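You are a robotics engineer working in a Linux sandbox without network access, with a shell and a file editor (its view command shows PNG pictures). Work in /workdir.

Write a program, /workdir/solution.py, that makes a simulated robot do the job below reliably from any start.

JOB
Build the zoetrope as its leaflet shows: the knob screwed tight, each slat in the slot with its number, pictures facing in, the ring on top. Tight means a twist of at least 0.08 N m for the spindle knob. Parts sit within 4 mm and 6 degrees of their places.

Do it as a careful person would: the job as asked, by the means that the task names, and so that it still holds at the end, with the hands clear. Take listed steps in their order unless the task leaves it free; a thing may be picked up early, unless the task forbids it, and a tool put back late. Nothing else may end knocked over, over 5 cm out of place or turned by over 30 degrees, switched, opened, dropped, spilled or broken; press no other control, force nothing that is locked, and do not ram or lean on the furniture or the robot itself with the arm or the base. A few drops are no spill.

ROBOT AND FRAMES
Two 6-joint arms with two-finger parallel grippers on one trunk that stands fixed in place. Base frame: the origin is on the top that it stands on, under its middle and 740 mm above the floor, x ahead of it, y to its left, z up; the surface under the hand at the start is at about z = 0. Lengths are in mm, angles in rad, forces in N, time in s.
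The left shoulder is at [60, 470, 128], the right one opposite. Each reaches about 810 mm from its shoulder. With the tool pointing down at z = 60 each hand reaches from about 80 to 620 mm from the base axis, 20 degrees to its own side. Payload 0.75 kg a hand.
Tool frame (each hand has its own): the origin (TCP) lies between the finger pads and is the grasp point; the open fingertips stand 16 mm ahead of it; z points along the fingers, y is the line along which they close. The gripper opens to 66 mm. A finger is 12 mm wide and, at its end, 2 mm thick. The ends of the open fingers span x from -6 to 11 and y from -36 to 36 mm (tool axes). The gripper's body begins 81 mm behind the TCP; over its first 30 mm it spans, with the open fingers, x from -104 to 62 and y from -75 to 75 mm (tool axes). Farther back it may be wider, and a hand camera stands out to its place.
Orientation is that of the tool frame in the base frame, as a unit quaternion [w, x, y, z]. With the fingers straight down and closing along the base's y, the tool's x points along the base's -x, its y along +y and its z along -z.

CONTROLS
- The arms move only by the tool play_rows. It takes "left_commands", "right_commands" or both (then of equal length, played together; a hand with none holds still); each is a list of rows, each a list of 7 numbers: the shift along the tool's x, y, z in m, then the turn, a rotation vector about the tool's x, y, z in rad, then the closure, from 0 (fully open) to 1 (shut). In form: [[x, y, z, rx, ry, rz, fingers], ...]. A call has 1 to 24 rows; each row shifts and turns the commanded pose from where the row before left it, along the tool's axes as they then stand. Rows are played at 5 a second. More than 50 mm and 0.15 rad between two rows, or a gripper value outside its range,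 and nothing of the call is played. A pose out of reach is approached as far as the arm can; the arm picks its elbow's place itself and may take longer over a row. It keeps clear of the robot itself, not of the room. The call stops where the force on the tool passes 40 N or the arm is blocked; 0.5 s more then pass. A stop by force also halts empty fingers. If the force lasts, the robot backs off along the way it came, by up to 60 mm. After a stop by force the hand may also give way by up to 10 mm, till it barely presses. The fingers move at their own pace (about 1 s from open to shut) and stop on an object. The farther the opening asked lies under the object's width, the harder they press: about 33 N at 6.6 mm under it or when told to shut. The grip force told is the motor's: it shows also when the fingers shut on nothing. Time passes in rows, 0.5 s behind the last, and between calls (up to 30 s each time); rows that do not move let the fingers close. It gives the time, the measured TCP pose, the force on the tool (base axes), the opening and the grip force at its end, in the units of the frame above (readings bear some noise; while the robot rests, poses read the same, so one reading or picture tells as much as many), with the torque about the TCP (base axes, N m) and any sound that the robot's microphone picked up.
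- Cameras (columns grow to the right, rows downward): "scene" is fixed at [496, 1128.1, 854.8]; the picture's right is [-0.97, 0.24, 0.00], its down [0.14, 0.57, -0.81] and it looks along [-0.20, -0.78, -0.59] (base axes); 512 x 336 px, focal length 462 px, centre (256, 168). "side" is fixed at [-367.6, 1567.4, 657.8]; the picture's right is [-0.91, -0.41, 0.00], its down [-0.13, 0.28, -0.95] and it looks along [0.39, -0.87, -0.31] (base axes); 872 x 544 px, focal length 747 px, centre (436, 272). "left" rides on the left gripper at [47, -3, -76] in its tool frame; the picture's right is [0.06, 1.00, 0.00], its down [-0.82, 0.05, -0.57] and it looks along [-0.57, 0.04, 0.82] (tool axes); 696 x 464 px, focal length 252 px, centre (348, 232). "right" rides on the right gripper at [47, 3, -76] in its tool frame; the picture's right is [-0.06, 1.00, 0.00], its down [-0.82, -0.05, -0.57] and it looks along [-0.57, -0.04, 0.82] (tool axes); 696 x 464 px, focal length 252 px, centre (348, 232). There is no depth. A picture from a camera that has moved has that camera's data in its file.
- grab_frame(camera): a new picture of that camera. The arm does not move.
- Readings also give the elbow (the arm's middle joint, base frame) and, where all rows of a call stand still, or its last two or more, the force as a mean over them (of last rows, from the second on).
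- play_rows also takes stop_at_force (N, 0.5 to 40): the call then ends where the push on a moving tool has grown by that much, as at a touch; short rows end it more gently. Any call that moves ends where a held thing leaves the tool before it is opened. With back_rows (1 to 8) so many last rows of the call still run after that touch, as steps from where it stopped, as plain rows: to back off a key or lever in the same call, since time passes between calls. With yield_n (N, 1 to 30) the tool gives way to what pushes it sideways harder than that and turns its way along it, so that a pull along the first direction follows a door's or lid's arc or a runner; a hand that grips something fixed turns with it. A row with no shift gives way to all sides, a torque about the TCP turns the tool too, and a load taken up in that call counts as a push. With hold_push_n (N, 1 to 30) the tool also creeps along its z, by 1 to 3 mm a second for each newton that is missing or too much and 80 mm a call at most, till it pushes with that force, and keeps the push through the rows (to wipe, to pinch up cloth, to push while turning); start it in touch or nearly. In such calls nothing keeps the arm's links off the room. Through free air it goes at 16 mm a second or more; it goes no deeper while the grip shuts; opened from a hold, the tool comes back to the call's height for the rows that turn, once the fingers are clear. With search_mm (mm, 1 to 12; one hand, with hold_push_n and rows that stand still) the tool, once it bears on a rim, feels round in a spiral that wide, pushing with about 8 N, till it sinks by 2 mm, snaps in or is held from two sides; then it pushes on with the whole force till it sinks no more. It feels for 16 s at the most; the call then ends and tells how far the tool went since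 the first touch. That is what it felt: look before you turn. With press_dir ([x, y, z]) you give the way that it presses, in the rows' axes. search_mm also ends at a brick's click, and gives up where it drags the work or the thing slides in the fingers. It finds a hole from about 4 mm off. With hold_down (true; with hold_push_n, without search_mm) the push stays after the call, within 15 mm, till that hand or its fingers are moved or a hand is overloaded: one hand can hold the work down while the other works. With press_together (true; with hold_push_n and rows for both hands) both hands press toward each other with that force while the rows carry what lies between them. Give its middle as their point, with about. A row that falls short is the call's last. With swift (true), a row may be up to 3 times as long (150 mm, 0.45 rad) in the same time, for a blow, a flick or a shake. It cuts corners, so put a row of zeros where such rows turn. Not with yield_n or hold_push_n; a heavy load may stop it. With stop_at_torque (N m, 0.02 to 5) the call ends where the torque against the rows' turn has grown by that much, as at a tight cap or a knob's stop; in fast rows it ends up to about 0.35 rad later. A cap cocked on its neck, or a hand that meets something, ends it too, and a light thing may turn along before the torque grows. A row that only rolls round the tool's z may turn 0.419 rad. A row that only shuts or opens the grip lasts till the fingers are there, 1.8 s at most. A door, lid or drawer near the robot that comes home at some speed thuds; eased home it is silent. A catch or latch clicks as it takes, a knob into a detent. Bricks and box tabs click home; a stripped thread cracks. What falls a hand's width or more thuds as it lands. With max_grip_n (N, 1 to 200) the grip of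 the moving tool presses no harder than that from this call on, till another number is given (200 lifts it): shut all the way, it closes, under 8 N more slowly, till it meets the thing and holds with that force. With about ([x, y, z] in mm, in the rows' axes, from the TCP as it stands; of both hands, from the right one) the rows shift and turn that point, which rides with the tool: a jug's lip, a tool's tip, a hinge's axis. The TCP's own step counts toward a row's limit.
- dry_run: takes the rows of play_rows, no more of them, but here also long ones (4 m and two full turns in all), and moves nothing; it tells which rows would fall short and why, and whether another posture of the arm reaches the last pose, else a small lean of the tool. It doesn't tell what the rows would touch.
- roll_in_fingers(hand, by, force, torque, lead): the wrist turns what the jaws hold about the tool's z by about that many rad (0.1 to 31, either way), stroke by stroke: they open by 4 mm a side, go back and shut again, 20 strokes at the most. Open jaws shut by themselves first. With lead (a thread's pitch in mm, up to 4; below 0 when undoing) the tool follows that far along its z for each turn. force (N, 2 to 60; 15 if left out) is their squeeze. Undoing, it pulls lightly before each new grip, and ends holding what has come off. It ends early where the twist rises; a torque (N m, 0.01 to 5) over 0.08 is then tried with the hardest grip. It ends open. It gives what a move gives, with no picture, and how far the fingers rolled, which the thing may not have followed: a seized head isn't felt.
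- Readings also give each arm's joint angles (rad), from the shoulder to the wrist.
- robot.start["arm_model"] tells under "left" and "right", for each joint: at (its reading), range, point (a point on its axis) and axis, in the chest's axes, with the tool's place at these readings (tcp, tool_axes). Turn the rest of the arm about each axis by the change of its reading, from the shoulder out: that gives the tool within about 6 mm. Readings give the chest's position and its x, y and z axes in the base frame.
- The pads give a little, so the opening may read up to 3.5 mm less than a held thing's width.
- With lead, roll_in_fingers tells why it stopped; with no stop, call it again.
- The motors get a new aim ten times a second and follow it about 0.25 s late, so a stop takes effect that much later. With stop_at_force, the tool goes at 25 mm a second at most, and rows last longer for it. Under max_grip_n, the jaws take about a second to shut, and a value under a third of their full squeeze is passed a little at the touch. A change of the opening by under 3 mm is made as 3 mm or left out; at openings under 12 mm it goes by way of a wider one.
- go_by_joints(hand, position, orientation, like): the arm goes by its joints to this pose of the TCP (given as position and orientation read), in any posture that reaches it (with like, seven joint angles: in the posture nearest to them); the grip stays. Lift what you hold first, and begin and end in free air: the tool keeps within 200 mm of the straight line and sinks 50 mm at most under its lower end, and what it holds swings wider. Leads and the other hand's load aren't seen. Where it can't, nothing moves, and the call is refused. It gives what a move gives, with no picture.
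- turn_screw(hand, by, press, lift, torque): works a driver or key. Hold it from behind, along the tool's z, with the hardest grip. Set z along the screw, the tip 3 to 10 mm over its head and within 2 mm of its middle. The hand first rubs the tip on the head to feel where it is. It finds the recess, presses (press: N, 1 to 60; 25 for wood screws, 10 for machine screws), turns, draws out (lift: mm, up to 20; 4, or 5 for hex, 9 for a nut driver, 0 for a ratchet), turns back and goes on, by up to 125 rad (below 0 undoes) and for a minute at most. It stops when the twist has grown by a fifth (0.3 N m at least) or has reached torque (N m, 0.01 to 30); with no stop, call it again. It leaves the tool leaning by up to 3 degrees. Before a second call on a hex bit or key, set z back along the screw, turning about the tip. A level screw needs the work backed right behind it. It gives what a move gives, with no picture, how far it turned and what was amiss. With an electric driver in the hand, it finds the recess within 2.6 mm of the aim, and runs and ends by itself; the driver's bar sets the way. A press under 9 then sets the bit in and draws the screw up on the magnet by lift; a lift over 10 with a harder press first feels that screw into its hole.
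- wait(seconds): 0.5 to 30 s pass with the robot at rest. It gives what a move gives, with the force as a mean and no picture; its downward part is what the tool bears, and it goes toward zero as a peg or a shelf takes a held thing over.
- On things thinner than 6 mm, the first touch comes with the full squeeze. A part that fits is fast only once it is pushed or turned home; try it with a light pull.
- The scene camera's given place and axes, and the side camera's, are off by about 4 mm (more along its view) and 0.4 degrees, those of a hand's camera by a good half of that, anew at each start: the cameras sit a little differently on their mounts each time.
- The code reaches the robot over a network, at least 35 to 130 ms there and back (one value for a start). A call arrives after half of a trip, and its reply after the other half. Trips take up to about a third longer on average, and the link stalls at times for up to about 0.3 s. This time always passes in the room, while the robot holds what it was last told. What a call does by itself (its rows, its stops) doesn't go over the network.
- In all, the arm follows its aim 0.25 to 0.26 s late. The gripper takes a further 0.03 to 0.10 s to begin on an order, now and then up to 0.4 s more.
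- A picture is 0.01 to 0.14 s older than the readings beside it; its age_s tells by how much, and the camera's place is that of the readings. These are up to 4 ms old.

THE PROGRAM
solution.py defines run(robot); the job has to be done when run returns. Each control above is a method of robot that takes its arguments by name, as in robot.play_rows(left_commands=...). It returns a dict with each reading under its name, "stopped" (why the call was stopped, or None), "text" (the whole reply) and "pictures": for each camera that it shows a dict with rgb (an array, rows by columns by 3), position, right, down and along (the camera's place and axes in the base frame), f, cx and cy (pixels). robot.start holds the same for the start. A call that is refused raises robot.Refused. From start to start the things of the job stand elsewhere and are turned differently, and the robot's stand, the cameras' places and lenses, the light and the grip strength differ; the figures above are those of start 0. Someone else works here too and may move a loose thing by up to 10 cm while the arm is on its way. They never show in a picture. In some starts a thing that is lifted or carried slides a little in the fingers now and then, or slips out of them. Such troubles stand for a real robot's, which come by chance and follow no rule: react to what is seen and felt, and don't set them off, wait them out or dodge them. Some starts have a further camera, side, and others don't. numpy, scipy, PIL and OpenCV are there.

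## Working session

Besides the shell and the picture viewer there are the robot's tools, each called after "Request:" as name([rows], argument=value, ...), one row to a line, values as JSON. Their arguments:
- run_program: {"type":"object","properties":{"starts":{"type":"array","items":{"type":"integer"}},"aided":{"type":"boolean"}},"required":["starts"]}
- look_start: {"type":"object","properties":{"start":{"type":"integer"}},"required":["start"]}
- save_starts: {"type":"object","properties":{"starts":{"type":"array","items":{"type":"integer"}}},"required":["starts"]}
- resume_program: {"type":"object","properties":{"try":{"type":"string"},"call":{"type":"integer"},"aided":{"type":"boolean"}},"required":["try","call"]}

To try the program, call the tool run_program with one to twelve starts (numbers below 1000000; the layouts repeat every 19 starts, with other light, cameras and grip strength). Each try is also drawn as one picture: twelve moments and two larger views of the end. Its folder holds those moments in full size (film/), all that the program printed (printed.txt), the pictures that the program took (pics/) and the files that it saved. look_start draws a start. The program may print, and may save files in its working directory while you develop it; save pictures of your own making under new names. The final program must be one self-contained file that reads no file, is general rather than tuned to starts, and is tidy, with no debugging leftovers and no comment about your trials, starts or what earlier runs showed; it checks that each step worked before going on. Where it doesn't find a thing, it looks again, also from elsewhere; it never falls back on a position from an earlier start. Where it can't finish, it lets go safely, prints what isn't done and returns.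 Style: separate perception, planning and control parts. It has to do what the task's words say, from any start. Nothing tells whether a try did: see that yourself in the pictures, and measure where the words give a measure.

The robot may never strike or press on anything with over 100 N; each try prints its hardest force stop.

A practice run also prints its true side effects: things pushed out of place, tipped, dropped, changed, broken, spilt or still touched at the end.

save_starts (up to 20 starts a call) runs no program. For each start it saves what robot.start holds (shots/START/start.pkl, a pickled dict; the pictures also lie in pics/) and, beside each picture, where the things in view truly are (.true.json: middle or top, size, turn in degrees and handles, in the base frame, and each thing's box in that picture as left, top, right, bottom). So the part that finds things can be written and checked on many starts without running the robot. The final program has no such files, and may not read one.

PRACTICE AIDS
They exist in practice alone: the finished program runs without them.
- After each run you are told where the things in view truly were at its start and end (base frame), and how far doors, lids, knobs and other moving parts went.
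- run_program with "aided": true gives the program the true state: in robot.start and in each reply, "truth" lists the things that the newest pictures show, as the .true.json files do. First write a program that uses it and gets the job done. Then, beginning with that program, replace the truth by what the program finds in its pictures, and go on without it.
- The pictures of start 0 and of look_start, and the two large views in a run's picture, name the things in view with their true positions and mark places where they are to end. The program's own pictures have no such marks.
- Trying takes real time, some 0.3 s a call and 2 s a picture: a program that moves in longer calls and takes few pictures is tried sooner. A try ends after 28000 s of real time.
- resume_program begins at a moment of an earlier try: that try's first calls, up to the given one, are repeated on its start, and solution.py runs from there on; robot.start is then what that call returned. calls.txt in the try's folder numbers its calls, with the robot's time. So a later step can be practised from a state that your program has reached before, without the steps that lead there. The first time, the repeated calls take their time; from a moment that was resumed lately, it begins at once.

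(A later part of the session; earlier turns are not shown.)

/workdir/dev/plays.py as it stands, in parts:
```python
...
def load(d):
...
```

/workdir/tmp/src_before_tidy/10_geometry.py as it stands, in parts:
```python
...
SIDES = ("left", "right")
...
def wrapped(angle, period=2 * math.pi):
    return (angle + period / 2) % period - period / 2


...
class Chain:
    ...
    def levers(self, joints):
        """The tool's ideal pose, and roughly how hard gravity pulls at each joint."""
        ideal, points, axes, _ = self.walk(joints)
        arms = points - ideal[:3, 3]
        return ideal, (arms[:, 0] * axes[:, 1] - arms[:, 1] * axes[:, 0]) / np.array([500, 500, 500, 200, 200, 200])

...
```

```bash
cd /workdir; cat src/30_find.py src/35_read.py; cat dev/hooks.py dev/spy.py dev/build.sh dev/sum.sh dev/plays.py
```

```text
# ======================================================================================
# Perception: finding the parts in a picture
# ======================================================================================

def slot_marks(view, height):
    """Dark dashes of a slot's size: their middles, their crosswise directions and their pixels."""
    grey = cv2.GaussianBlur(view.rgb.mean(2), (0, 0), 0.7)
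    ground = cv2.morphologyEx(grey, cv2.MORPH_CLOSE, np.ones((17, 17), np.uint8))
    marks = []
    for darkness in (0.5, 0.62, 0.75):
        for pixels in blobs((grey < darkness * ground) & (ground > 70) & (view.hidden == 0), 12, 2500):
            flat = view.at_height(pixels, height)[:, :2]
            variances, directions = np.linalg.eigh(np.cov(flat.T))
            width, span = np.sqrt(12 * np.abs(variances))
            if 22 < span < 40 and width < 8 and all(length(flat.mean(0) - mark[0]) > 6 for mark in marks):
                marks.append((flat.mean(0), directions[:, 0], pixels.mean(0)))
    return marks


def spot_disc(view, height):
    """A rough pose of the disc, up to a twelfth of a turn, with its slots' middles and their pixels."""
    marks = slot_marks(view, height + RIM_TOP)
    if len(marks) < 5:
        return None
    votes = np.array([middle + sign * SLOT_RADIUS * across for middle, across, _ in marks for sign in (1, -1)])
    near = np.linalg.norm(votes[:, None] - votes[None], axis=2) < 18
    agreed = np.nonzero(near[near.sum(1).argmax()])[0]
    if len(agreed) < 5:
        return None
    centre = votes[agreed].mean(0)
    angles = np.array([heading(marks[vote // 2][0] - centre) for vote in agreed])
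    yaw = np.angle(np.exp(12j * angles).mean()) / 12
    points = np.array([slot_frame(-round((angle - yaw) / (30 * DEG)))[:3, 3] for angle in angles])
    return pose((*centre, height), turn(yaw * Z)), points, np.array([marks[vote // 2][2] for vote in agreed])


def tint_at(view, tint, points):
    """The tint at some points, and whether they are in sight."""
    pixels = view.project(points)
    seen = view.shows(pixels, 1)
    spots = np.round(pixels * seen[..., None]).astype(int)
    return view.tint(tint)[spots[..., 1], spots[..., 0]] * seen, seen


def mean_tint(views, tint, points, frames, unseen):
    """For each of a thing's possible frames, the mean tint at its points; near unseen where few are in sight."""
    world = (np.asarray(points) @ frames[:, :3, :3].swapaxes(1, 2) + frames[:, None, :3, 3]).astype(np.float32)
    values, seen = (np.sum(part, (0, 2)) for part in zip(*(tint_at(view, tint, world) for view in views)))
    doubt = 0.25 * len(points)
    return (values + doubt * unseen) / (seen + doubt)


def frames_round(frame, xs, ys, yaws=(0.0,)):
    """A grid of frames, shifted and turned level from one."""
    shifts = np.array([(x, y, 0) for x in xs for y in ys])
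    frames = np.array([np.tile(pose(frame[:3, 3], turn(yaw * Z) @ frame[:3, :3]), (len(shifts), 1, 1)) for yaw in yaws])
    frames[..., :3, 3] += shifts
    return frames.reshape(-1, 4, 4)


def scan(views, tint, borders, frames, step, yaw_step=0.0):
    """The frame, refined between the given ones, at which a tint best fills a thing and stops at its borders.

    Each border is a pair: points just inside the thing and points just outside.
    """
    for scale in (0.4, 0.15, 0):
        scores = np.mean([mean_tint(views, tint, inside, frames, 0.0) - mean_tint(views, tint, outside, frames, 0.5)
                          for inside, outside in borders], 0)
        best, steps = frames[scores.argmax()], scale * np.arange(-3, 4)
        frames = frames_round(best, step * steps, step * steps, np.unique(yaw_step * steps))
    return best, float(scores.max())


def table_grid(height, step):
    return frames_round(pose(height * Z), np.arange(0, 720, step), np.arange(-620, 620, step))


def level_grid(cell):
    """Points all over the table, as an image."""
    return np.stack(np.meshgrid(np.arange(-60, 820, cell), np.arange(-660, 660, cell), 0, indexing="ij"), -1)[:, :, 0]


def spot_foot(views):
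    inside = np.r_[rim(12) * 50, rim(6) * 30] + FOOT_RIM * Z
    frame, score = scan(views, "green", [(inside, rim(16) * 78)], table_grid(0, 14), 14)
    return frame if score > 0.3 else None


def spot_ring(views):
    inside, outside = rim(24) * 69 + RING_HEIGHT * Z, np.r_[rim(12) * 98, rim(8) * 42] + RING_HEIGHT / 2 * Z
    frame, score = scan(views, "red", [(inside, outside)], table_grid(BOARD_TOP, 10), 10)
    return frame if score > 0.45 else None


def spot_cloths(view, cell=4.0):
    """The middles of round patches full of folds, in a view in which all known things are hidden."""
    light = np.log(cv2.GaussianBlur(view.rgb, (0, 0), 1.2) + 20)
    edges = (np.hypot(cv2.Sobel(light, -1, 1, 0), cv2.Sobel(light, -1, 0, 1)).max(2) > 0.17) & (view.hidden == 0)
    ground = level_grid(cell) + CLOTH_HEIGHT / 2 * Z
    pixels = view.project(ground)
    folds = view.sample(pixels, edges.astype(np.float32)) > 0.5
    folds = (folds & view.shows(pixels) & (np.linalg.norm(ground - view.eye, axis=2) < 550)).astype(np.uint8)
    for operation, size in ((cv2.MORPH_CLOSE, 5), (cv2.MORPH_OPEN, 15)):
        folds = cv2.morphologyEx(folds, operation, cv2.getStructuringElement(cv2.MORPH_ELLIPSE, (size, size)))
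    for cells in blobs(folds, 100):
        narrow, wide = 2 * cell * np.sqrt(np.linalg.eigvalsh(np.cov(cells.T)))
        if narrow > 0.6 * CLOTH_RADIUS and wide < 1.7 * CLOTH_RADIUS:
            yield ground[cells[:, 1], cells[:, 0]].mean(0) * (1, 1, 0)


def spot_board(views, sign):
    """The frame of the board to the left (sign 1) or right, at the middle of its row of slats."""
    def near_edge(insets):
        return box(BOARD_NEAR + insets, np.linspace(-150, 150, 10), [BOARD_TOP])

    def sides(insets):
        return box(np.linspace(-240, 0, 8), np.r_[BOARD_HALF - insets, insets - BOARD_HALF], [BOARD_TOP])

    borders = [(points(np.array([5, 14])), points(np.array([-5, -14]))) for points in (near_edge, sides)]
    frames = frames_round(pose(), np.arange(300, 620, 10), sign * np.arange(120, 480, 10), np.arange(-16, 17, 4) * DEG)
    frame, score = scan(views, "wood", borders, frames, 10, 4 * DEG)
    return frame if score > 0.35 else None


def leaflet_points(across, up):
    """Points of the leaflet's front, in a frame at the middle of its lower edge; up runs from 0 to 1."""
    return np.array([(rise * LEAFLET_LEAN, y, rise * LEAFLET_HEIGHT) for y in across for rise in up])


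def spot_leaflet(views):
    def border(inset):
        half = LEAFLET_HALF - inset
        return np.r_[leaflet_points(np.linspace(-190, 190, 12), [inset / LEAFLET_HEIGHT]),
                     leaflet_points((-half, half), np.linspace(0.05, 0.9, 7))]

    frames = frames_round(pose(), np.arange(380, 700, 10), np.arange(-200, 200, 10), np.arange(-12, 13, 4) * DEG)
    frame, score = scan(views, "white", [(border(9), border(-9))], frames, 10, 4 * DEG)
    return frame if score > 0.1 else None


def roundness(image, radii):
    """For each point of a colour image, how well its edges run round that point at all these radii (in pixels)."""
    slopes = cv2.Sobel(image, -1, 1, 0) + 1j * cv2.Sobel(image, -1, 0, 1)
    field = (slopes ** 2).sum(2) / ((np.abs(slopes) ** 2).sum(2) + 40 ** 2)
    steps, scores = np.arange(-int(max(radii)) - 1, int(max(radii)) + 2), []
    offsets = steps + 1j * steps[:, None]
    for radius in radii:
        band = np.maximum(0, 1 - np.abs(np.abs(offsets) - radius))
        kernel = band / band.sum() * np.exp(2j * np.angle(offsets))
        scores.append(cv2.filter2D(field.real, -1, kernel.real) + cv2.filter2D(field.imag, -1, kernel.imag))
    return np.maximum(np.min(scores, 0), 0)


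def spot_tubes(views, tube, floor, cell=1.5):
    """Places where a lone patch of a small part's colour and size shows, or its round top; the likeliest first."""
    ground = level_grid(cell)
    ground[..., 2] = floor(ground) + tube.height
    size, totals, weights = round(1.5 * tube.radius / cell) | 1, 0, 0.3
    aside = np.round(rim(10)[:, :2] * (2 * tube.radius + 10) / cell).astype(int)
    for view in views:
        tint, seen = (image.astype(np.float32) for image in tint_at(view, tube.tint, ground))
        seen = cv2.blur(seen, (size, size))
        inner = cv2.blur(tint, (size, size)) / np.maximum(seen, 0.6)
        round_it = [np.roll(inner, step, (0, 1)) for step in aside]
        score = np.maximum(inner - np.sort(round_it, 0)[-2], 0)
        if tube.bore:
            circles = roundness(view.sample(view.project(ground)), (tube.radius / cell, tube.bore / cell))
            score += 2 * np.maximum(circles - 0.25, 0) * np.minimum(1, inner / 0.1) * (seen > 0.9)
        weight = seen * np.minimum(1, (300 / np.linalg.norm(ground - view.eye, axis=2)) ** 3)
        totals += weight * cv2.GaussianBlur(cv2.dilate(score.astype(np.float32), np.ones((5, 5))), (0, 0), 1)
        weights += weight
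    scores, places = totals / weights, []
    while scores.max() > 0.08 and len(places) < 8:
        best = np.unravel_index(scores.argmax(), scores.shape)
        places.append((ground[best] - tube.height * Z, float(scores[best])))
        scores[np.linalg.norm(ground - ground[best], axis=2) < 22] = 0
    return places


def slat_tips(view, frame):
    """The corners that end the edge-on picture of a slat in the hand, and their pixels."""
    near = np.sign(carry(inverse(frame), view.eye)[1]) * SLAT_WIDTH / 2
    corners = np.array([(0, near, 0), (0, -near, SLAT_HEIGHT)])
    expected, found = view.project(carry(frame, corners)), []
    along, across = np.meshgrid(np.arange(-26, 26.1, 0.5), np.arange(-12, 12.1, 0.5))
    for corner, pixel, way in zip(corners, expected, unit(expected - expected[::-1])):
        pixels = pixel + along[..., None] * way + across[..., None] * (-way[1], way[0])
        light = cv2.blur(np.log(np.maximum(view.sample(pixels).mean(2), 0) + 20), (5, 5))
        step = np.roll(light, -4, 1) - np.roll(light, 4, 1)
        aside = round(SLAT_THICKNESS * view.focal / length(carry(frame, corner) - view.eye) + 4)
        score = np.minimum(np.roll(step, 2, 0), np.roll(step, -2, 0))
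        score -= np.maximum(0, np.maximum(np.roll(step, aside, 0), np.roll(step, -aside, 0)))
        score *= (np.abs(along) < 23) * np.exp(-(along / 25) ** 2 - (across / 3.5) ** 2)
        if score.max() > 0.05:
            peak = np.maximum(score - 0.7 * score.max(), 0) * (np.abs(along - along.flat[score.argmax()]) < 3)
            found.append(np.r_[corner, np.tensordot(peak, pixels) / peak.sum()])
    return np.hsplit(np.reshape(found, (-1, 5)), [3])


def table_cast(view):
    """The factors that give the grey table its usual colour in this picture, or None where little of it shows."""
    ground = box(np.arange(0, 700, 12), np.arange(-500, 500, 12), [0])
    pixels = view.project(ground)
    pixels = np.round(pixels[view.shows(pixels) & (np.linalg.norm(ground - view.eye, axis=1) < 600)]).astype(int)
    seen = view.rgb[pixels[:, 1], pixels[:, 0]]
    grey = seen[(seen.min(1) > 0.72 * seen.max(1)) & (seen.max(1) > 60) & (seen.max(1) < 245)]
    return np.median((0.96, 1, 0.96) * grey[:, 1:2] / grey, 0) if len(grey) > 200 else None


def fit_fingers(view):
    """The fit of the open fingers in a view whose camera is given in the tool's frame."""
    guesses = [pose(shift) for shift in box(*[(-5, 0, 5)] * 3)]
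    return best_fit([view], lambda eye: finger_outline(FULL_GAP), pose(), spread(0.3 * DEG, 2.5), guesses,
                    (8, 5, 3, 2, 1.5))


def fit_rack(view, board, reach):
    """The fit of a board's row of slats, looked for up to so far behind and before where it is expected."""
    guesses = [guess for shift in np.arange(-reach, reach + 1, 12) for guess in jogged(board @ pose(shift * X), 6)]
    covariance = spread(np.array([0.3, 0.3, 1.5]) * DEG, (6 + reach, 6, 1.5))
    return best_fit([view], rack_outline, board, covariance, guesses, (6, 4, 3, 2, 1.5))


def jogged(frame, step):
    """A frame and its level neighbours."""
    return [shifted(frame, shift) for shift in np.r_[[0 * Z], rim(6) * step]]


def tube_colour(view, tube, frame):
    """How much more a small part's tint shows on its upper side than round it."""
    if tilt_of(frame) > 45 * DEG:
        up = unit(Z - frame[:3, 2] * frame[2, 2])
        inside = carry(frame, Z * np.linspace(0.2, 0.8, 4)[:, None] * tube.height) + tube.radius * up
    else:
        inside = carry(frame, rim(12) * (tube.radius + tube.bore) / 2 + tube.height * Z)
    outside = carry(frame, tube.height / 2 * Z) + rim(16) * (tube.radius + 9)
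    (inner, inner_seen), (outer, outer_seen) = tint_at(view, tube.tint, inside), tint_at(view, tube.tint, outside)
    return np.median(inner[inner_seen]) - np.median(outer[outer_seen]) if inner_seen.any() and outer_seen.any() else 0


def fit_tube(view, tube, place):
    """How well a small part that stands or lies near a place on the floor explains the picture, and its frame."""
    starts = [(pose(place), spread(0.7 * DEG, (5, 5, 0.4)), 4)]
    for yaw in np.arange(0, 180, 30) * DEG:
        frame = pose(place + tube.radius * Z, turn(yaw * Z) @ turn(math.pi / 2 * Y)) @ pose(-tube.height / 2 * Z)
        starts.append((frame, spread(np.array([0.7, 0.7, 15]) * DEG, (5, 5, 0.4)), 5))
    shape = functools.partial(tube_outline, tube=tube)
    fits = [best_fit([view], shape, start, covariance, jogged(start, step), (5, 3, 2, 1.5))
            for start, covariance, step in starts]
    return max(((fit.share * min(1, fit.count / 20) * min(1, tube_colour(view, tube, fit.pose) / 0.12), fit.pose)
                for fit in fits), key=lambda option: option[0])


# ======================================================================================
# Perception: reading the numbers on the slats and on the disc's dial
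# ======================================================================================

# Pen strokes of the digits; each point is two hex figures, 0 to 8 across and 0 to 12 upward.
STROKES = ("4c 2b 19 06 13 21 40 61 73 86 79 6b 4c", "1a 4c 40,10 80", "19 2b 4c 6b 79 67 23 00 80",
           "0b 1c 4c 7b 79 57 46 65 83 61 40 21 02", "60 6c 03 83", "7c 0c 17 48 77 84 71 40 11 02",
           "6b 4c 1b 08 13 31 40 61 84 67 48 05", "0c 8c 45 30",
           "46 27 0a 1c 4c 7c 89 67 46 15 03 11 40 71 83 75 46", "11 40 61 84 89 6b 4c 1b 08 25 44 87")
DIAL_RADIUS, DIAL_FLOOR, DIAL_TYPE = 45.5, 7.0, 11.0
SLAT_NUMBER_HEIGHT, SLAT_TYPE = 69.0, 15.5


def number_image(number):
    """A number in ink on blank paper, 28 pixels tall on a sheet of 36 by 48."""
    image, figures = np.zeros((144, 192), np.float32), str(number)
    for place, figure in enumerate(figures):
        for stroke in STROKES[int(figure)].split(","):
            points = np.array([(int(x, 16) - 4, 6 - int(y, 16)) for x, y in stroke.split()])
            points = points * (8.3 - 0.8 * len(figures), 8) + (96 + 76 * (place - (len(figures) - 1) / 2), 72)
            cv2.polylines(image, [points.astype(np.int32)], False, 1, 17)
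    return cv2.GaussianBlur(cv2.resize(image, (48, 36), interpolation=cv2.INTER_AREA), (0, 0), 1.3)


NUMBER_IMAGES = {number: number_image(number) for number in NUMBERS}


def likeness(view, middle, right, up, height, numbers):
    """How well print of this height at this place matches each number; zeros where it is out of sight."""
    columns, rows = np.meshgrid(np.arange(-27.5, 28), np.arange(-22.5, 23))
    pixels = view.project(middle + (columns[..., None] * right - rows[..., None] * up) * height / 28)
    if view.shows(pixels).mean() < 0.9:
        return np.zeros(len(numbers))
    ink = -view.sample(pixels).mean(2)
    return np.array([cv2.matchTemplate(ink, NUMBER_IMAGES[n], cv2.TM_CCOEFF_NORMED).max() for n in numbers])


def read_slat(view, slat):
    """How well a slat's face matches each of the twelve numbers."""
    middle = carry(slat, (-SLAT_THICKNESS / 2, 0, SLAT_NUMBER_HEIGHT))
    return likeness(view, middle, -slat[:3, 1], slat[:3, 2], SLAT_TYPE, NUMBERS)


def read_dial(view, disc):
    """How far the disc's frame has to turn till its numbers match, or None where the reading is unsure."""
    def score(frame):
        return sum(max(0.0, likeness(view, carry(frame, DIAL_RADIUS * toward(-n * 30 * DEG) + DIAL_FLOOR * Z),
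                                     -frame[:3, 1], frame[:3, 0], DIAL_TYPE, [n])[0] - 0.4) for n in NUMBERS)

    for angles in (np.r_[-16:17:2, 30:331:30] * DEG, np.arange(0, 360, 3) * DEG):
        scores = np.array([score(disc @ pose(axes=turn(angle * Z))) for angle in angles])
        best = angles[scores.argmax()]
        near = np.abs(wrapped(angles - best)) < 7 * DEG
        if scores.max() > 1.5 * scores[~near].max() + 0.4:
            return best + np.average(wrapped(angles - best), weights=near * np.maximum(scores - scores.max() / 2, 0))
    return None
for n in ('survey', 'study', 'find', 'confirm_base'): trace(Lookout, n, True)
trace(Lookout, 'read_racks', True, lambda r, s: sorted((k, v[:2, 3].round().tolist()) for k, v in s.scene.places.items() if k in NUMBERS))
trace(Lookout, 'sight', after=lambda r, s, v, n: f'{lastfit()} m{s.calibration.misfit:.0f} ' + both(n, s.scene.landmarks.get(n)) if r else lastfit())
trace(Lookout, 'candidates', nargs=0)
trace(Lookout, 'likeliest')
trace(Lookout, 'recognise', after=lambda r, s, n, *a: both(n, s.scene.frame(n)))
trace(Lookout, 'refit', after=lambda r, s, v, n: lastfit() + ' ' + both(n, s.scene.frame(n)))
trace(Lookout, 'check_load', after=lambda r, s, a, *o: lastfit() + ' slid ' + str(twist_between(a.as_taken, a.in_hand) * U6) + both(a.load, a.load_frame))
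trace(Lookout, 'check_slat_face', after=lambda r, s, a: lastfit() + ' ' + both(a.load, a.load_frame))
trace(Lookout, 'fit_at_seat', after=lambda r, s, v, n: lastfit() + ' ' + both(n, ST['fit'].pose))
trace(None, 'choose_grip', after=lambda r, p, n: 'tool ' + brief(p.scene.frame(n) @ r.hold @ pose(axes=np.diag([-1, 1, -1]))))
trace(None, 'choose_centring')
for n in ('pick', 'put_down', 'put_aside', 'bring_foot_near', 'slip_on', 'check_seat', 'start_knob', 'tighten_knob', 'insert_slat', 'lay_ring', 'centre_ring', 'bring_slot_round'): trace(Fitter, n, True)
trace(Fitter, 'close_on', nargs=2, after=lambda r, s, a, t, w: f'gap {a.gap} off {twist_between(t, a.tool) * U6}')
trace(Fitter, 'swing_round')
_settle = Arm.settle
def settle(self, tool, tol, point=(0, 0, 0), *a, **k):
    n = ST['calls']; r = _settle(self, tool, tol, point, *a, **k)
    if not r: say('settle failed', ST['calls'] - n, twist_between(tool @ pose(point), self.tool @ pose(point)) * U6)
    return r
Arm.settle = settle
_lower = Arm.lower
def lower(self, depth, *a, **k):
    z = self.tool[2, 3]; r = _lower(self, depth, *a, **k)
    if self.load: say('lower %.1f went %.1f' % (depth, z - self.tool[2, 3]), self.load_frame[:3, 3] - JOB.scene.axis, 'gap', self.gap)
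    return r
Arm.lower = lower
trace(Arm, 'feel_round', after=lambda r, a, w: a.load_frame[:3, 3] - JOB.scene.axis)
trace(Arm, 'roll', after=lambda r, a, *x: 'j5 %.2f z %.1f mz %.2f' % (a.joints[5], a.tool[2, 3], a.moment[2]))
_attempt = Job.attempt
def attempt(self, step, *a):
    def traced(*a):
        try: return step(*a)
        except Exception as e:
            say('EXC', repr(e), [(f.name, f.lineno) for f in traceback.extract_tb(e.__traceback__) if f.name not in ('w', 'traced')]); raise
    return _attempt(self, traced, *a)
Job.attempt = attempt
trace(Lookout, 'cloths_in', nargs=0)
trace(Lookout, 'cloth_near')
trace(None, 'choose_cloth_way', nargs=4)
for n in ('carry_cloth', 'take_cloth_off', 'put_cloth_back'): trace(Fitter, n, True, nargs=5)
trace(Fitter, 'lay_cloth', nargs=3)
trace(None, 'way_to_better_site')
_read_dial = read_dial
def read_dial(view, disc):
    a = _read_dial(view, disc)
    if a is None or abs(a) > 2.5 * DEG: say('dial', brief(view), a and round(a / DEG, 1))
    return a
trace(None, 'fit_fingers', after=lambda r, v: r.pose[:3, 3])
PLAYS = []
_play = Arm.play
def play(self, aims, **k):
    a0, q0, t0 = self.aim.copy(), self.joints.copy(), ST['t']; r = _play(self, aims, **k)
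    PLAYS.append(dict(call=ST['calls'], side=self.side, aim0=a0, q0=q0, aims=np.array(aims), q=self.joints.copy(), ok=r, t0=t0, t=ST['t'], by=sys._getframe(1).f_code.co_name, load=self.load, opts=k))
    return r
Arm.play = play


import pickle, traceback, time, sys, os
np.set_printoptions(precision=1, suppress=True, linewidth=220)
OUT = open('out.txt', 'w'); MOV = open('moves.txt', 'w')
U6 = np.array([57.3, 57.3, 57.3, 1, 1, 1])
ST = dict(calls=0, t=0.0, pics=0, depth=0)
SHOTS = []
def say(*a): print(f"{ST['calls']:4d} {ST['t']:5.0f} " + ' ' * ST['depth'], *a, file=OUT, flush=True)
class Spy:
    def __init__(s, robot):
        s.robot = robot; s.start = robot.start; s.Refused = robot.Refused
    def __getattr__(s, n):
        def f(**k):
            r = getattr(s.robot, n)(**k); ST['calls'] += 1; ST['t'] = r.get('t', ST['t']); ST['reply'] = {a: b for a, b in r.items() if a != 'pictures'}
            if n == 'grab_frame': ST['pics'] += 1; ST['truth'] = r.get('truth'); ST['raw'] = r['pictures'][k['camera']]['rgb']
            if n == 'play_rows':
                sd = 'left' if 'left_commands' in k else 'right'; rows = np.array(k[sd + '_commands'])
                print(ST['calls'], sd[0], len(rows), np.array(r[sd + '_position']), 'F', np.array(r[sd + '_contact_force']), 'M', r[sd + '_moment'], 'gap', r[sd + '_finger_gap'], 'sum', rows[:, :3].sum(0) * 1000, rows[:, 3:6].sum(0) * 57.3, 'j', r[sd + '_joint angles'], {a: b for a, b in k.items() if 'commands' not in a} or '', file=MOV, flush=True)
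            if r.get('stopped'): say('STOPPED', r['stopped'][:150])
            return r
        return f
def brief(x):
    if isinstance(x, Arm): return x.side[0].upper()
    if isinstance(x, View): return 'v%s' % getattr(x, 'id', '')
    if isinstance(x, Fit): return 'fit(%.2f,%d)' % (x.share, x.count)
    if isinstance(x, np.ndarray): return str(x[:3, 3]) + '^%.1f>%.0f' % (tilt_of(x) / DEG, heading(x[:3, 0]) / DEG) if x.shape == (4, 4) else str(x) if x.size < 7 else '.'
    if isinstance(x, (tuple, list)): return '(' + ','.join(map(brief, x[:5])) + ')'
    if isinstance(x, (float, np.floating)): return '%.2f' % x
    return str(x) if x is None or isinstance(x, (str, int, bool, np.bool_)) else ''
def trace(owner, name, enter=False, after=None, nargs=3):
    g = globals() if owner is None else None; f = g[name] if g else getattr(owner, name)
    def w(*a, **k):
        head = name + ' ' + ' '.join(filter(None, map(brief, a[:nargs])))
        if enter: say(head); ST['depth'] += 1
        try: r = f(*a, **k)
        except Trouble as e:
            if not getattr(e, 'said', 0): say('TROUBLE', name, e); e.said = 1
            raise
        finally: ST['depth'] -= enter
        if after: say(head, '->', brief(r), after(r, *a))
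        elif not enter: say(head, '->', brief(r))
        return r
    if g: g[name] = w
    else: setattr(owner, name, w)
def true_of(name, near=None):
    T = [t for t in ST.get('truth') or [] if t['name'].endswith(' slat' if name in NUMBERS else ' ' + name)]
    if not T: return ''
    t = min(T, key=lambda t: length(np.array(t['centre']) - near)) if near is not None else T[0]
    return f"true {t['centre']} ^{t['tilt']}>{t['yaw']}"
def centre(name, F): return carry(F, Z * {'foot': 47.5, 'disc': 13, 'ring': 8, 'knob': 8.0, 'bearing': 6, 'spacer': 6}.get(name, 42.5))
def both(name, F): return '' if F is None else f'est {centre(name, F)} ^{tilt_of(F) / DEG:.1f}>{heading(F[:3, 0]) / DEG:.0f} ' + true_of(name, centre(name, F))
_look = Arm.look
def look(self):
    v = _look(self); v.id = ST['pics']; os.makedirs('v', exist_ok=True); cv2.imwrite('v/%d.jpg' % v.id, np.clip(v.rgb, 0, 255).astype(np.uint8)[..., ::-1], [cv2.IMWRITE_JPEG_QUALITY, 97])
    SHOTS.append(dict(id=v.id, side=v.side, camera=v.camera, tool=v.tool, gap=v.gap, focal=v.focal, centre=v.centre, truth=ST['truth'], load=self.load, as_taken=self.as_taken, in_hand=self.in_hand, things=JOB.scene.things(), mounted=list(JOB.scene.mounted), boards=dict(JOB.scene.boards), joints=v.joints, read=v.read))
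    return v
Arm.look = look
_best = best_fit
def best_fit(*a, **k):
    ST['fit'] = _best(*a, **k); ST['moved'] = twist_between(a[2], ST['fit'].pose) * U6; return ST['fit']
lastfit = lambda: brief(ST.get('fit')) + ' d' + str(ST.get('moved'))
exec(open('/workdir/dev/hooks.py').read())
def keep(name):

    for a in JOB.arms: a.robot = None
    pickle.dump((dict(cal=JOB.calibration.__dict__, scene={k: v for k, v in JOB.scene.__dict__.items() if k != 'landmarks'}, look={k: v for k, v in JOB.lookout.__dict__.items() if k not in ('calibration', 'scene', 'planner', 'mover', 'calibrate_mount')},
                      arms=[{k: v for k, v in a.__dict__.items() if k not in ('robot', 'calibration', 'chain')} for a in JOB.arms], chains=None) | dict(cal={k: v for k, v in JOB.calibration.__dict__.items() if k != 'chains'}), START, {k: ST[k] for k in ('calls', 'pics')}), open(f'k_{name}.pkl', 'wb'))

    for a in JOB.arms: a.robot = ROBOT
    say('KEPT', name)
def restore(path):
    global START
    K, START, st = pickle.load(open('/workdir/runs/' + path + '.pkl', 'rb')); ROBOT.start = START; ST.update(st)
    job = Job(ROBOT); job.calibration.__dict__.update(K['cal']); job.scene.__dict__.update(K['scene']); job.scene.landmarks = job.calibration.landmarks; job.lookout.__dict__.update(K['look'])
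    for a, d in zip(job.arms, K['arms']): a.__dict__.update(d)
    job.prepare = lambda: None; job.lookout.calibrate_mount = lambda *a: None; START['pictures'] = dict(left=0, right=0); job.fitter.last_arm = job.arms[1]
    return job
_mount = Job.mount
def mount(self, name):
    if RESUME and name in self.scene.mounted and name not in ST.setdefault('begun', set()): return
    ST.setdefault('begun', set()).add(name)
    if not os.path.exists(f'k_{name}.pkl'): keep(name)
    return _mount(self, name)
Job.mount = mount
RESUME = None
_run, _Job = run, Job
def run(robot):
    global JOB, ROBOT, START, Job
    ROBOT = Spy(robot); START = {k: v for k, v in robot.start.items() if k != 'pictures'}
    JOB = restore(RESUME) if RESUME else Job(ROBOT)
    Job = lambda robot: JOB
    try: _run(ROBOT)
    except Exception as e:
        say('CRASH', repr(e), [(f.name, f.lineno) for f in traceback.extract_tb(e.__traceback__) if f.name not in ('w', 'run')])
    finally:
        Job = _Job; keep('end'); say('END', JOB.scene.mounted, 'cpu', round(time.process_time())); pickle.dump(SHOTS, open('shots.pkl', 'wb')); pickle.dump(PLAYS, open('plays.pkl', 'wb'))
#!/bin/bash
# usage: dev/build.sh final | dev/build.sh [extra dev files]   (dev build with tracing)
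cd /workdir
if [ "$1" = final ]; then cat src/*.py > solution.py
else (cat src/*.py; sed '/^exec(open/{r dev/hooks.py
d}' dev/spy.py; [ $# -gt 0 ] && cat "$@") > solution.py; fi
python -m py_compile solution.py && wc -l solution.py
#!/bin/bash
for d in /workdir/runs/$1_start*; do echo "== $(basename $d)"; grep -E "TROUBLE|CRASH|ValueError|Refused|END|STOPPED" $d/out.txt | grep -v "torque grew" | sed 's/(the readings are.*//; s/  */ /g' | cut -c1-${2:-190} | tail -${3:-7}; done
import sys, re, glob, pickle, numpy as np
exec(''.join(open(f).read() for f in sorted(glob.glob('/workdir/src/*.py'))))
np.set_printoptions(precision=1, suppress=True, linewidth=220)
def load(d):
    START = pickle.load(open(d + '/k_end.pkl', 'rb'))[1]
    chest = pose(START["chest position"], np.array(START["chest axes"]).T)
    ch = {s: Chain(START['arm_model'][s], chest) for s in SIDES}
    P = pickle.load(open(d + '/plays.pkl', 'rb')); cmd = {}
    for p in P:
        s = p['side']; c = ch[s]
        if s not in cmd: cmd[s] = c.forward(p['q0'])
        p['c0'] = c.solve(cmd[s])
        cmd[s] = cmd[s] @ inverse(c.forward(p['aim0'])) @ c.forward(p['aims'][-1])
        p['c'] = c.solve(cmd[s]); p['chain'] = c
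        if not p['ok'] or p['opts'].get('hold_push_n'): cmd[s] = c.forward(p['q'])
    return P
mr = lambda v: 'None' if v is None else ' '.join('%5d' % round(x * 1000) for x in v)
if __name__ == '__main__':
    P = load('/workdir/runs/' + sys.argv[1]); lo, hi = int(sys.argv[3]), int(sys.argv[4])
    for p in P:
        if p['side'][0] == sys.argv[2] and lo <= p['call'] <= hi:
            print(p['call'], '%-7s %2d' % (p['by'], len(p['aims'])), 'dq', mr(p['q'] - p['q0']), '| cmd-q', mr(None if p['c'] is None else wrapped(p['c'] - p['q'])), '| aim-q', mr(p['aims'][-1] - p['q']), p['chain'].forward(p['q'])[:3, 3])
```

```bash
cd /workdir; cat > dev/reg.py <<'EOF'
import sys; sys.path.insert(0,'dev')
from plays import *
W={'disc':1.0}
for run in sys.argv[1:]:
  P = load('/workdir/runs/' + run)
  for side in SIDES:
    print(run, side)
    for j in range(6):
        A=[];b=[];tag=[]
        for p in P:
            if p['side']!=side or p['c'] is None or not p['ok'] or p['opts']: continue
            dq=(p['q']-p['q0'])[j]
            a=np.r_[[p['aim0']],p['aims']][:,j]
            last=a[-1]-a[max(0,len(a)-3)]
            if abs(dq)<0.004 or np.sign(last)!=np.sign(dq): continue
            if p['by'] not in('follow','nudge'): continue
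            if p['by']=='nudge' and j==1 and p['load']: continue
            lev=p['chain'].levers(p['q'])[1][j]
            A.append([1,np.sign(dq),lev]); b.append(wrapped(p['c']-p['q'])[j]*1000); tag.append((p['by'],abs(last)))
        A=np.array(A);b=np.array(b); big=np.array([t[0]=='follow' and t[1]>0.01 for t in tag]); nd=np.array([t[0]=='nudge' for t in tag])
        out=''
        for nm,m in (('fast',big),('slow',~big&~nd),('nudge',nd)):
            if m.sum()<8: out+=f' {nm} n{m.sum()}';continue
            x=np.linalg.lstsq(np.r_[A[m],[[0,0,1]]],np.r_[b[m],0],rcond=None)[0]; r=b[m]-A[m]@x
            out+=' | %s n%3d c %5.1f slack %5.1f lev %5.1f sd %4.1f mad %4.1f'%(nm,m.sum(),*x,r.std(),1.48*np.median(abs(r-np.median(r))))
        print(' j',j,out)
EOF
python dev/reg.py 041_start143 041_start162
```

```text
041_start143 left
 j 0  | fast n 56 c  -2.1 slack   2.9 lev   0.0 sd  5.2 mad  4.2 | slow n 21 c  -4.1 slack   1.4 lev   0.0 sd  2.8 mad  2.8 nudge n3
 j 1  | fast n 69 c   1.7 slack  11.0 lev  12.6 sd  6.0 mad  6.2 | slow n 27 c  -7.3 slack  13.1 lev   8.9 sd  7.8 mad  5.6 | nudge n 18 c  -8.9 slack  11.4 lev   2.3 sd  4.7 mad  4.6
 j 2  | fast n100 c  -1.2 slack   8.2 lev   2.8 sd  8.5 mad  8.8 slow n4 | nudge n 14 c  -4.2 slack   7.7 lev   0.4 sd  9.2 mad  5.0
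 j 3  | fast n 20 c  -2.4 slack   4.9 lev   0.1 sd  5.9 mad  4.3 | slow n 43 c   0.4 slack   0.5 lev   1.1 sd  4.5 mad  3.2 | nudge n 11 c  -1.1 slack   0.9 lev  -0.0 sd  2.0 mad  2.0
 j 4  | fast n 82 c  -5.3 slack   4.0 lev  -4.0 sd  5.7 mad  5.0 | slow n 13 c  -8.2 slack   1.3 lev  -2.2 sd  5.2 mad  5.6 | nudge n 30 c  -5.3 slack   1.8 lev  -0.1 sd  4.9 mad  5.0
 j 5  | fast n 56 c   2.7 slack   3.2 lev   0.0 sd  3.8 mad  3.1 | slow n 30 c   1.6 slack  -0.2 lev  -0.0 sd  4.8 mad  3.9 | nudge n 23 c   1.4 slack   0.5 lev   0.0 sd  2.6 mad  1.8
041_start143 right
 j 0  | fast n 49 c   3.5 slack   0.2 lev   0.0 sd  9.1 mad 10.5 | slow n 17 c  -2.1 slack   4.5 lev   0.0 sd  6.5 mad  2.8 nudge n0
 j 1  | fast n 58 c   7.1 slack  11.3 lev   9.7 sd 12.2 mad  9.2 | slow n 24 c  -3.0 slack  14.8 lev   6.1 sd 15.8 mad  9.3 | nudge n 18 c -15.9 slack  12.3 lev   5.2 sd  9.6 mad 10.8
 j 2  | fast n 80 c   6.6 slack   8.2 lev  15.3 sd 16.4 mad 11.2 slow n6 | nudge n 10 c   4.7 slack   4.7 lev  -0.1 sd 14.8 mad 23.5
 j 3  | fast n 20 c  -2.9 slack   2.4 lev  -2.0 sd 11.7 mad 12.2 | slow n 40 c  -7.5 slack   0.3 lev  -2.9 sd 10.6 mad 14.9 | nudge n 24 c  -2.9 slack   0.9 lev   0.2 sd  7.9 mad  3.5
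 j 4  | fast n 67 c   3.6 slack   4.1 lev  -4.4 sd  7.2 mad  8.0 | slow n 18 c   5.5 slack   3.8 lev  -2.9 sd 10.2 mad  8.4 | nudge n 27 c   4.8 slack   1.4 lev   1.2 sd  7.0 mad  8.2
 j 5  | fast n 53 c  17.0 slack   6.6 lev  -0.0 sd 11.6 mad  5.5 | slow n 25 c  15.2 slack   0.9 lev  -0.0 sd  8.5 mad  8.5 | nudge n 20 c  11.9 slack  -0.9 lev   0.0 sd  7.1 mad  5.2
041_start162 left
 j 0  | fast n 57 c   0.6 slack   1.6 lev   0.0 sd  8.1 mad  8.6 | slow n 23 c  -4.1 slack   1.2 lev   0.0 sd  5.2 mad  5.9 nudge n3
 j 1  | fast n 66 c   4.1 slack  11.8 lev   1.7 sd  9.5 mad 12.2 | slow n 28 c  -0.3 slack  17.3 lev  -0.3 sd  9.9 mad 11.2 | nudge n 16 c  -4.5 slack  13.8 lev   0.3 sd  6.5 mad  6.2
 j 2  | fast n 96 c -10.8 slack  10.9 lev   0.2 sd 12.3 mad 13.1 | slow n  9 c  -7.9 slack  11.8 lev   0.0 sd  5.7 mad  4.7 | nudge n 20 c  -7.2 slack   5.8 lev  -0.6 sd 13.3 mad 13.3
 j 3  | fast n 24 c  -0.8 slack   5.1 lev  -2.7 sd  8.5 mad  5.0 | slow n 41 c  -5.5 slack   6.1 lev  -1.5 sd  9.0 mad  9.3 | nudge n 19 c  -2.2 slack   3.2 lev   0.2 sd  9.2 mad  6.1
 j 4  | fast n 84 c   3.5 slack   5.3 lev   3.7 sd  6.8 mad  8.0 | slow n 17 c   6.6 slack   3.5 lev   1.2 sd  5.3 mad  4.8 | nudge n 29 c   1.4 slack   1.3 lev   1.6 sd  7.2 mad  8.2
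 j 5  | fast n 56 c   4.7 slack   4.7 lev   0.0 sd  9.7 mad  8.0 | slow n 25 c   5.6 slack   0.4 lev   0.0 sd  7.6 mad  5.2 | nudge n 19 c   2.6 slack   2.0 lev   0.0 sd  6.9 mad 10.2
041_start162 right
 j 0  | fast n 48 c   2.5 slack  -1.1 lev   0.0 sd  7.4 mad  7.0 | slow n 16 c   1.2 slack   3.0 lev   0.0 sd  3.5 mad  3.8 nudge n0
 j 1  | fast n 57 c   4.5 slack   9.2 lev  10.9 sd 13.5 mad 10.4 | slow n 23 c  -8.8 slack  16.8 lev   5.8 sd 15.7 mad 15.8 | nudge n 11 c -21.0 slack  14.1 lev   5.4 sd  9.5 mad 10.7
 j 2  | fast n 78 c  12.5 slack   7.4 lev  12.6 sd 19.1 mad 11.6 | slow n  8 c   4.3 slack  16.7 lev   0.9 sd  7.1 mad  9.2 | nudge n 13 c  17.7 slack   0.2 lev   0.1 sd 13.4 mad  9.7
 j 3  | fast n 18 c  -2.1 slack   5.2 lev   6.5 sd  9.1 mad  6.6 | slow n 40 c  -5.1 slack   0.1 lev  -1.6 sd 12.9 mad 10.7 | nudge n 17 c   4.2 slack   4.5 lev   0.3 sd  7.9 mad  4.8
 j 4  | fast n 68 c   0.8 slack   4.3 lev  -1.0 sd  7.7 mad  7.0 | slow n 13 c  -1.7 slack   9.7 lev   0.7 sd 11.7 mad 10.1 | nudge n 20 c  -2.7 slack   0.2 lev  -0.4 sd  6.7 mad  6.8
 j 5  | fast n 48 c  15.4 slack   8.1 lev  -0.0 sd 10.5 mad  8.6 | slow n 29 c  11.2 slack   1.0 lev  -0.0 sd 16.8 mad  9.8 | nudge n 11 c  14.4 slack  -0.4 lev   0.0 sd  3.8 mad  4.0
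```

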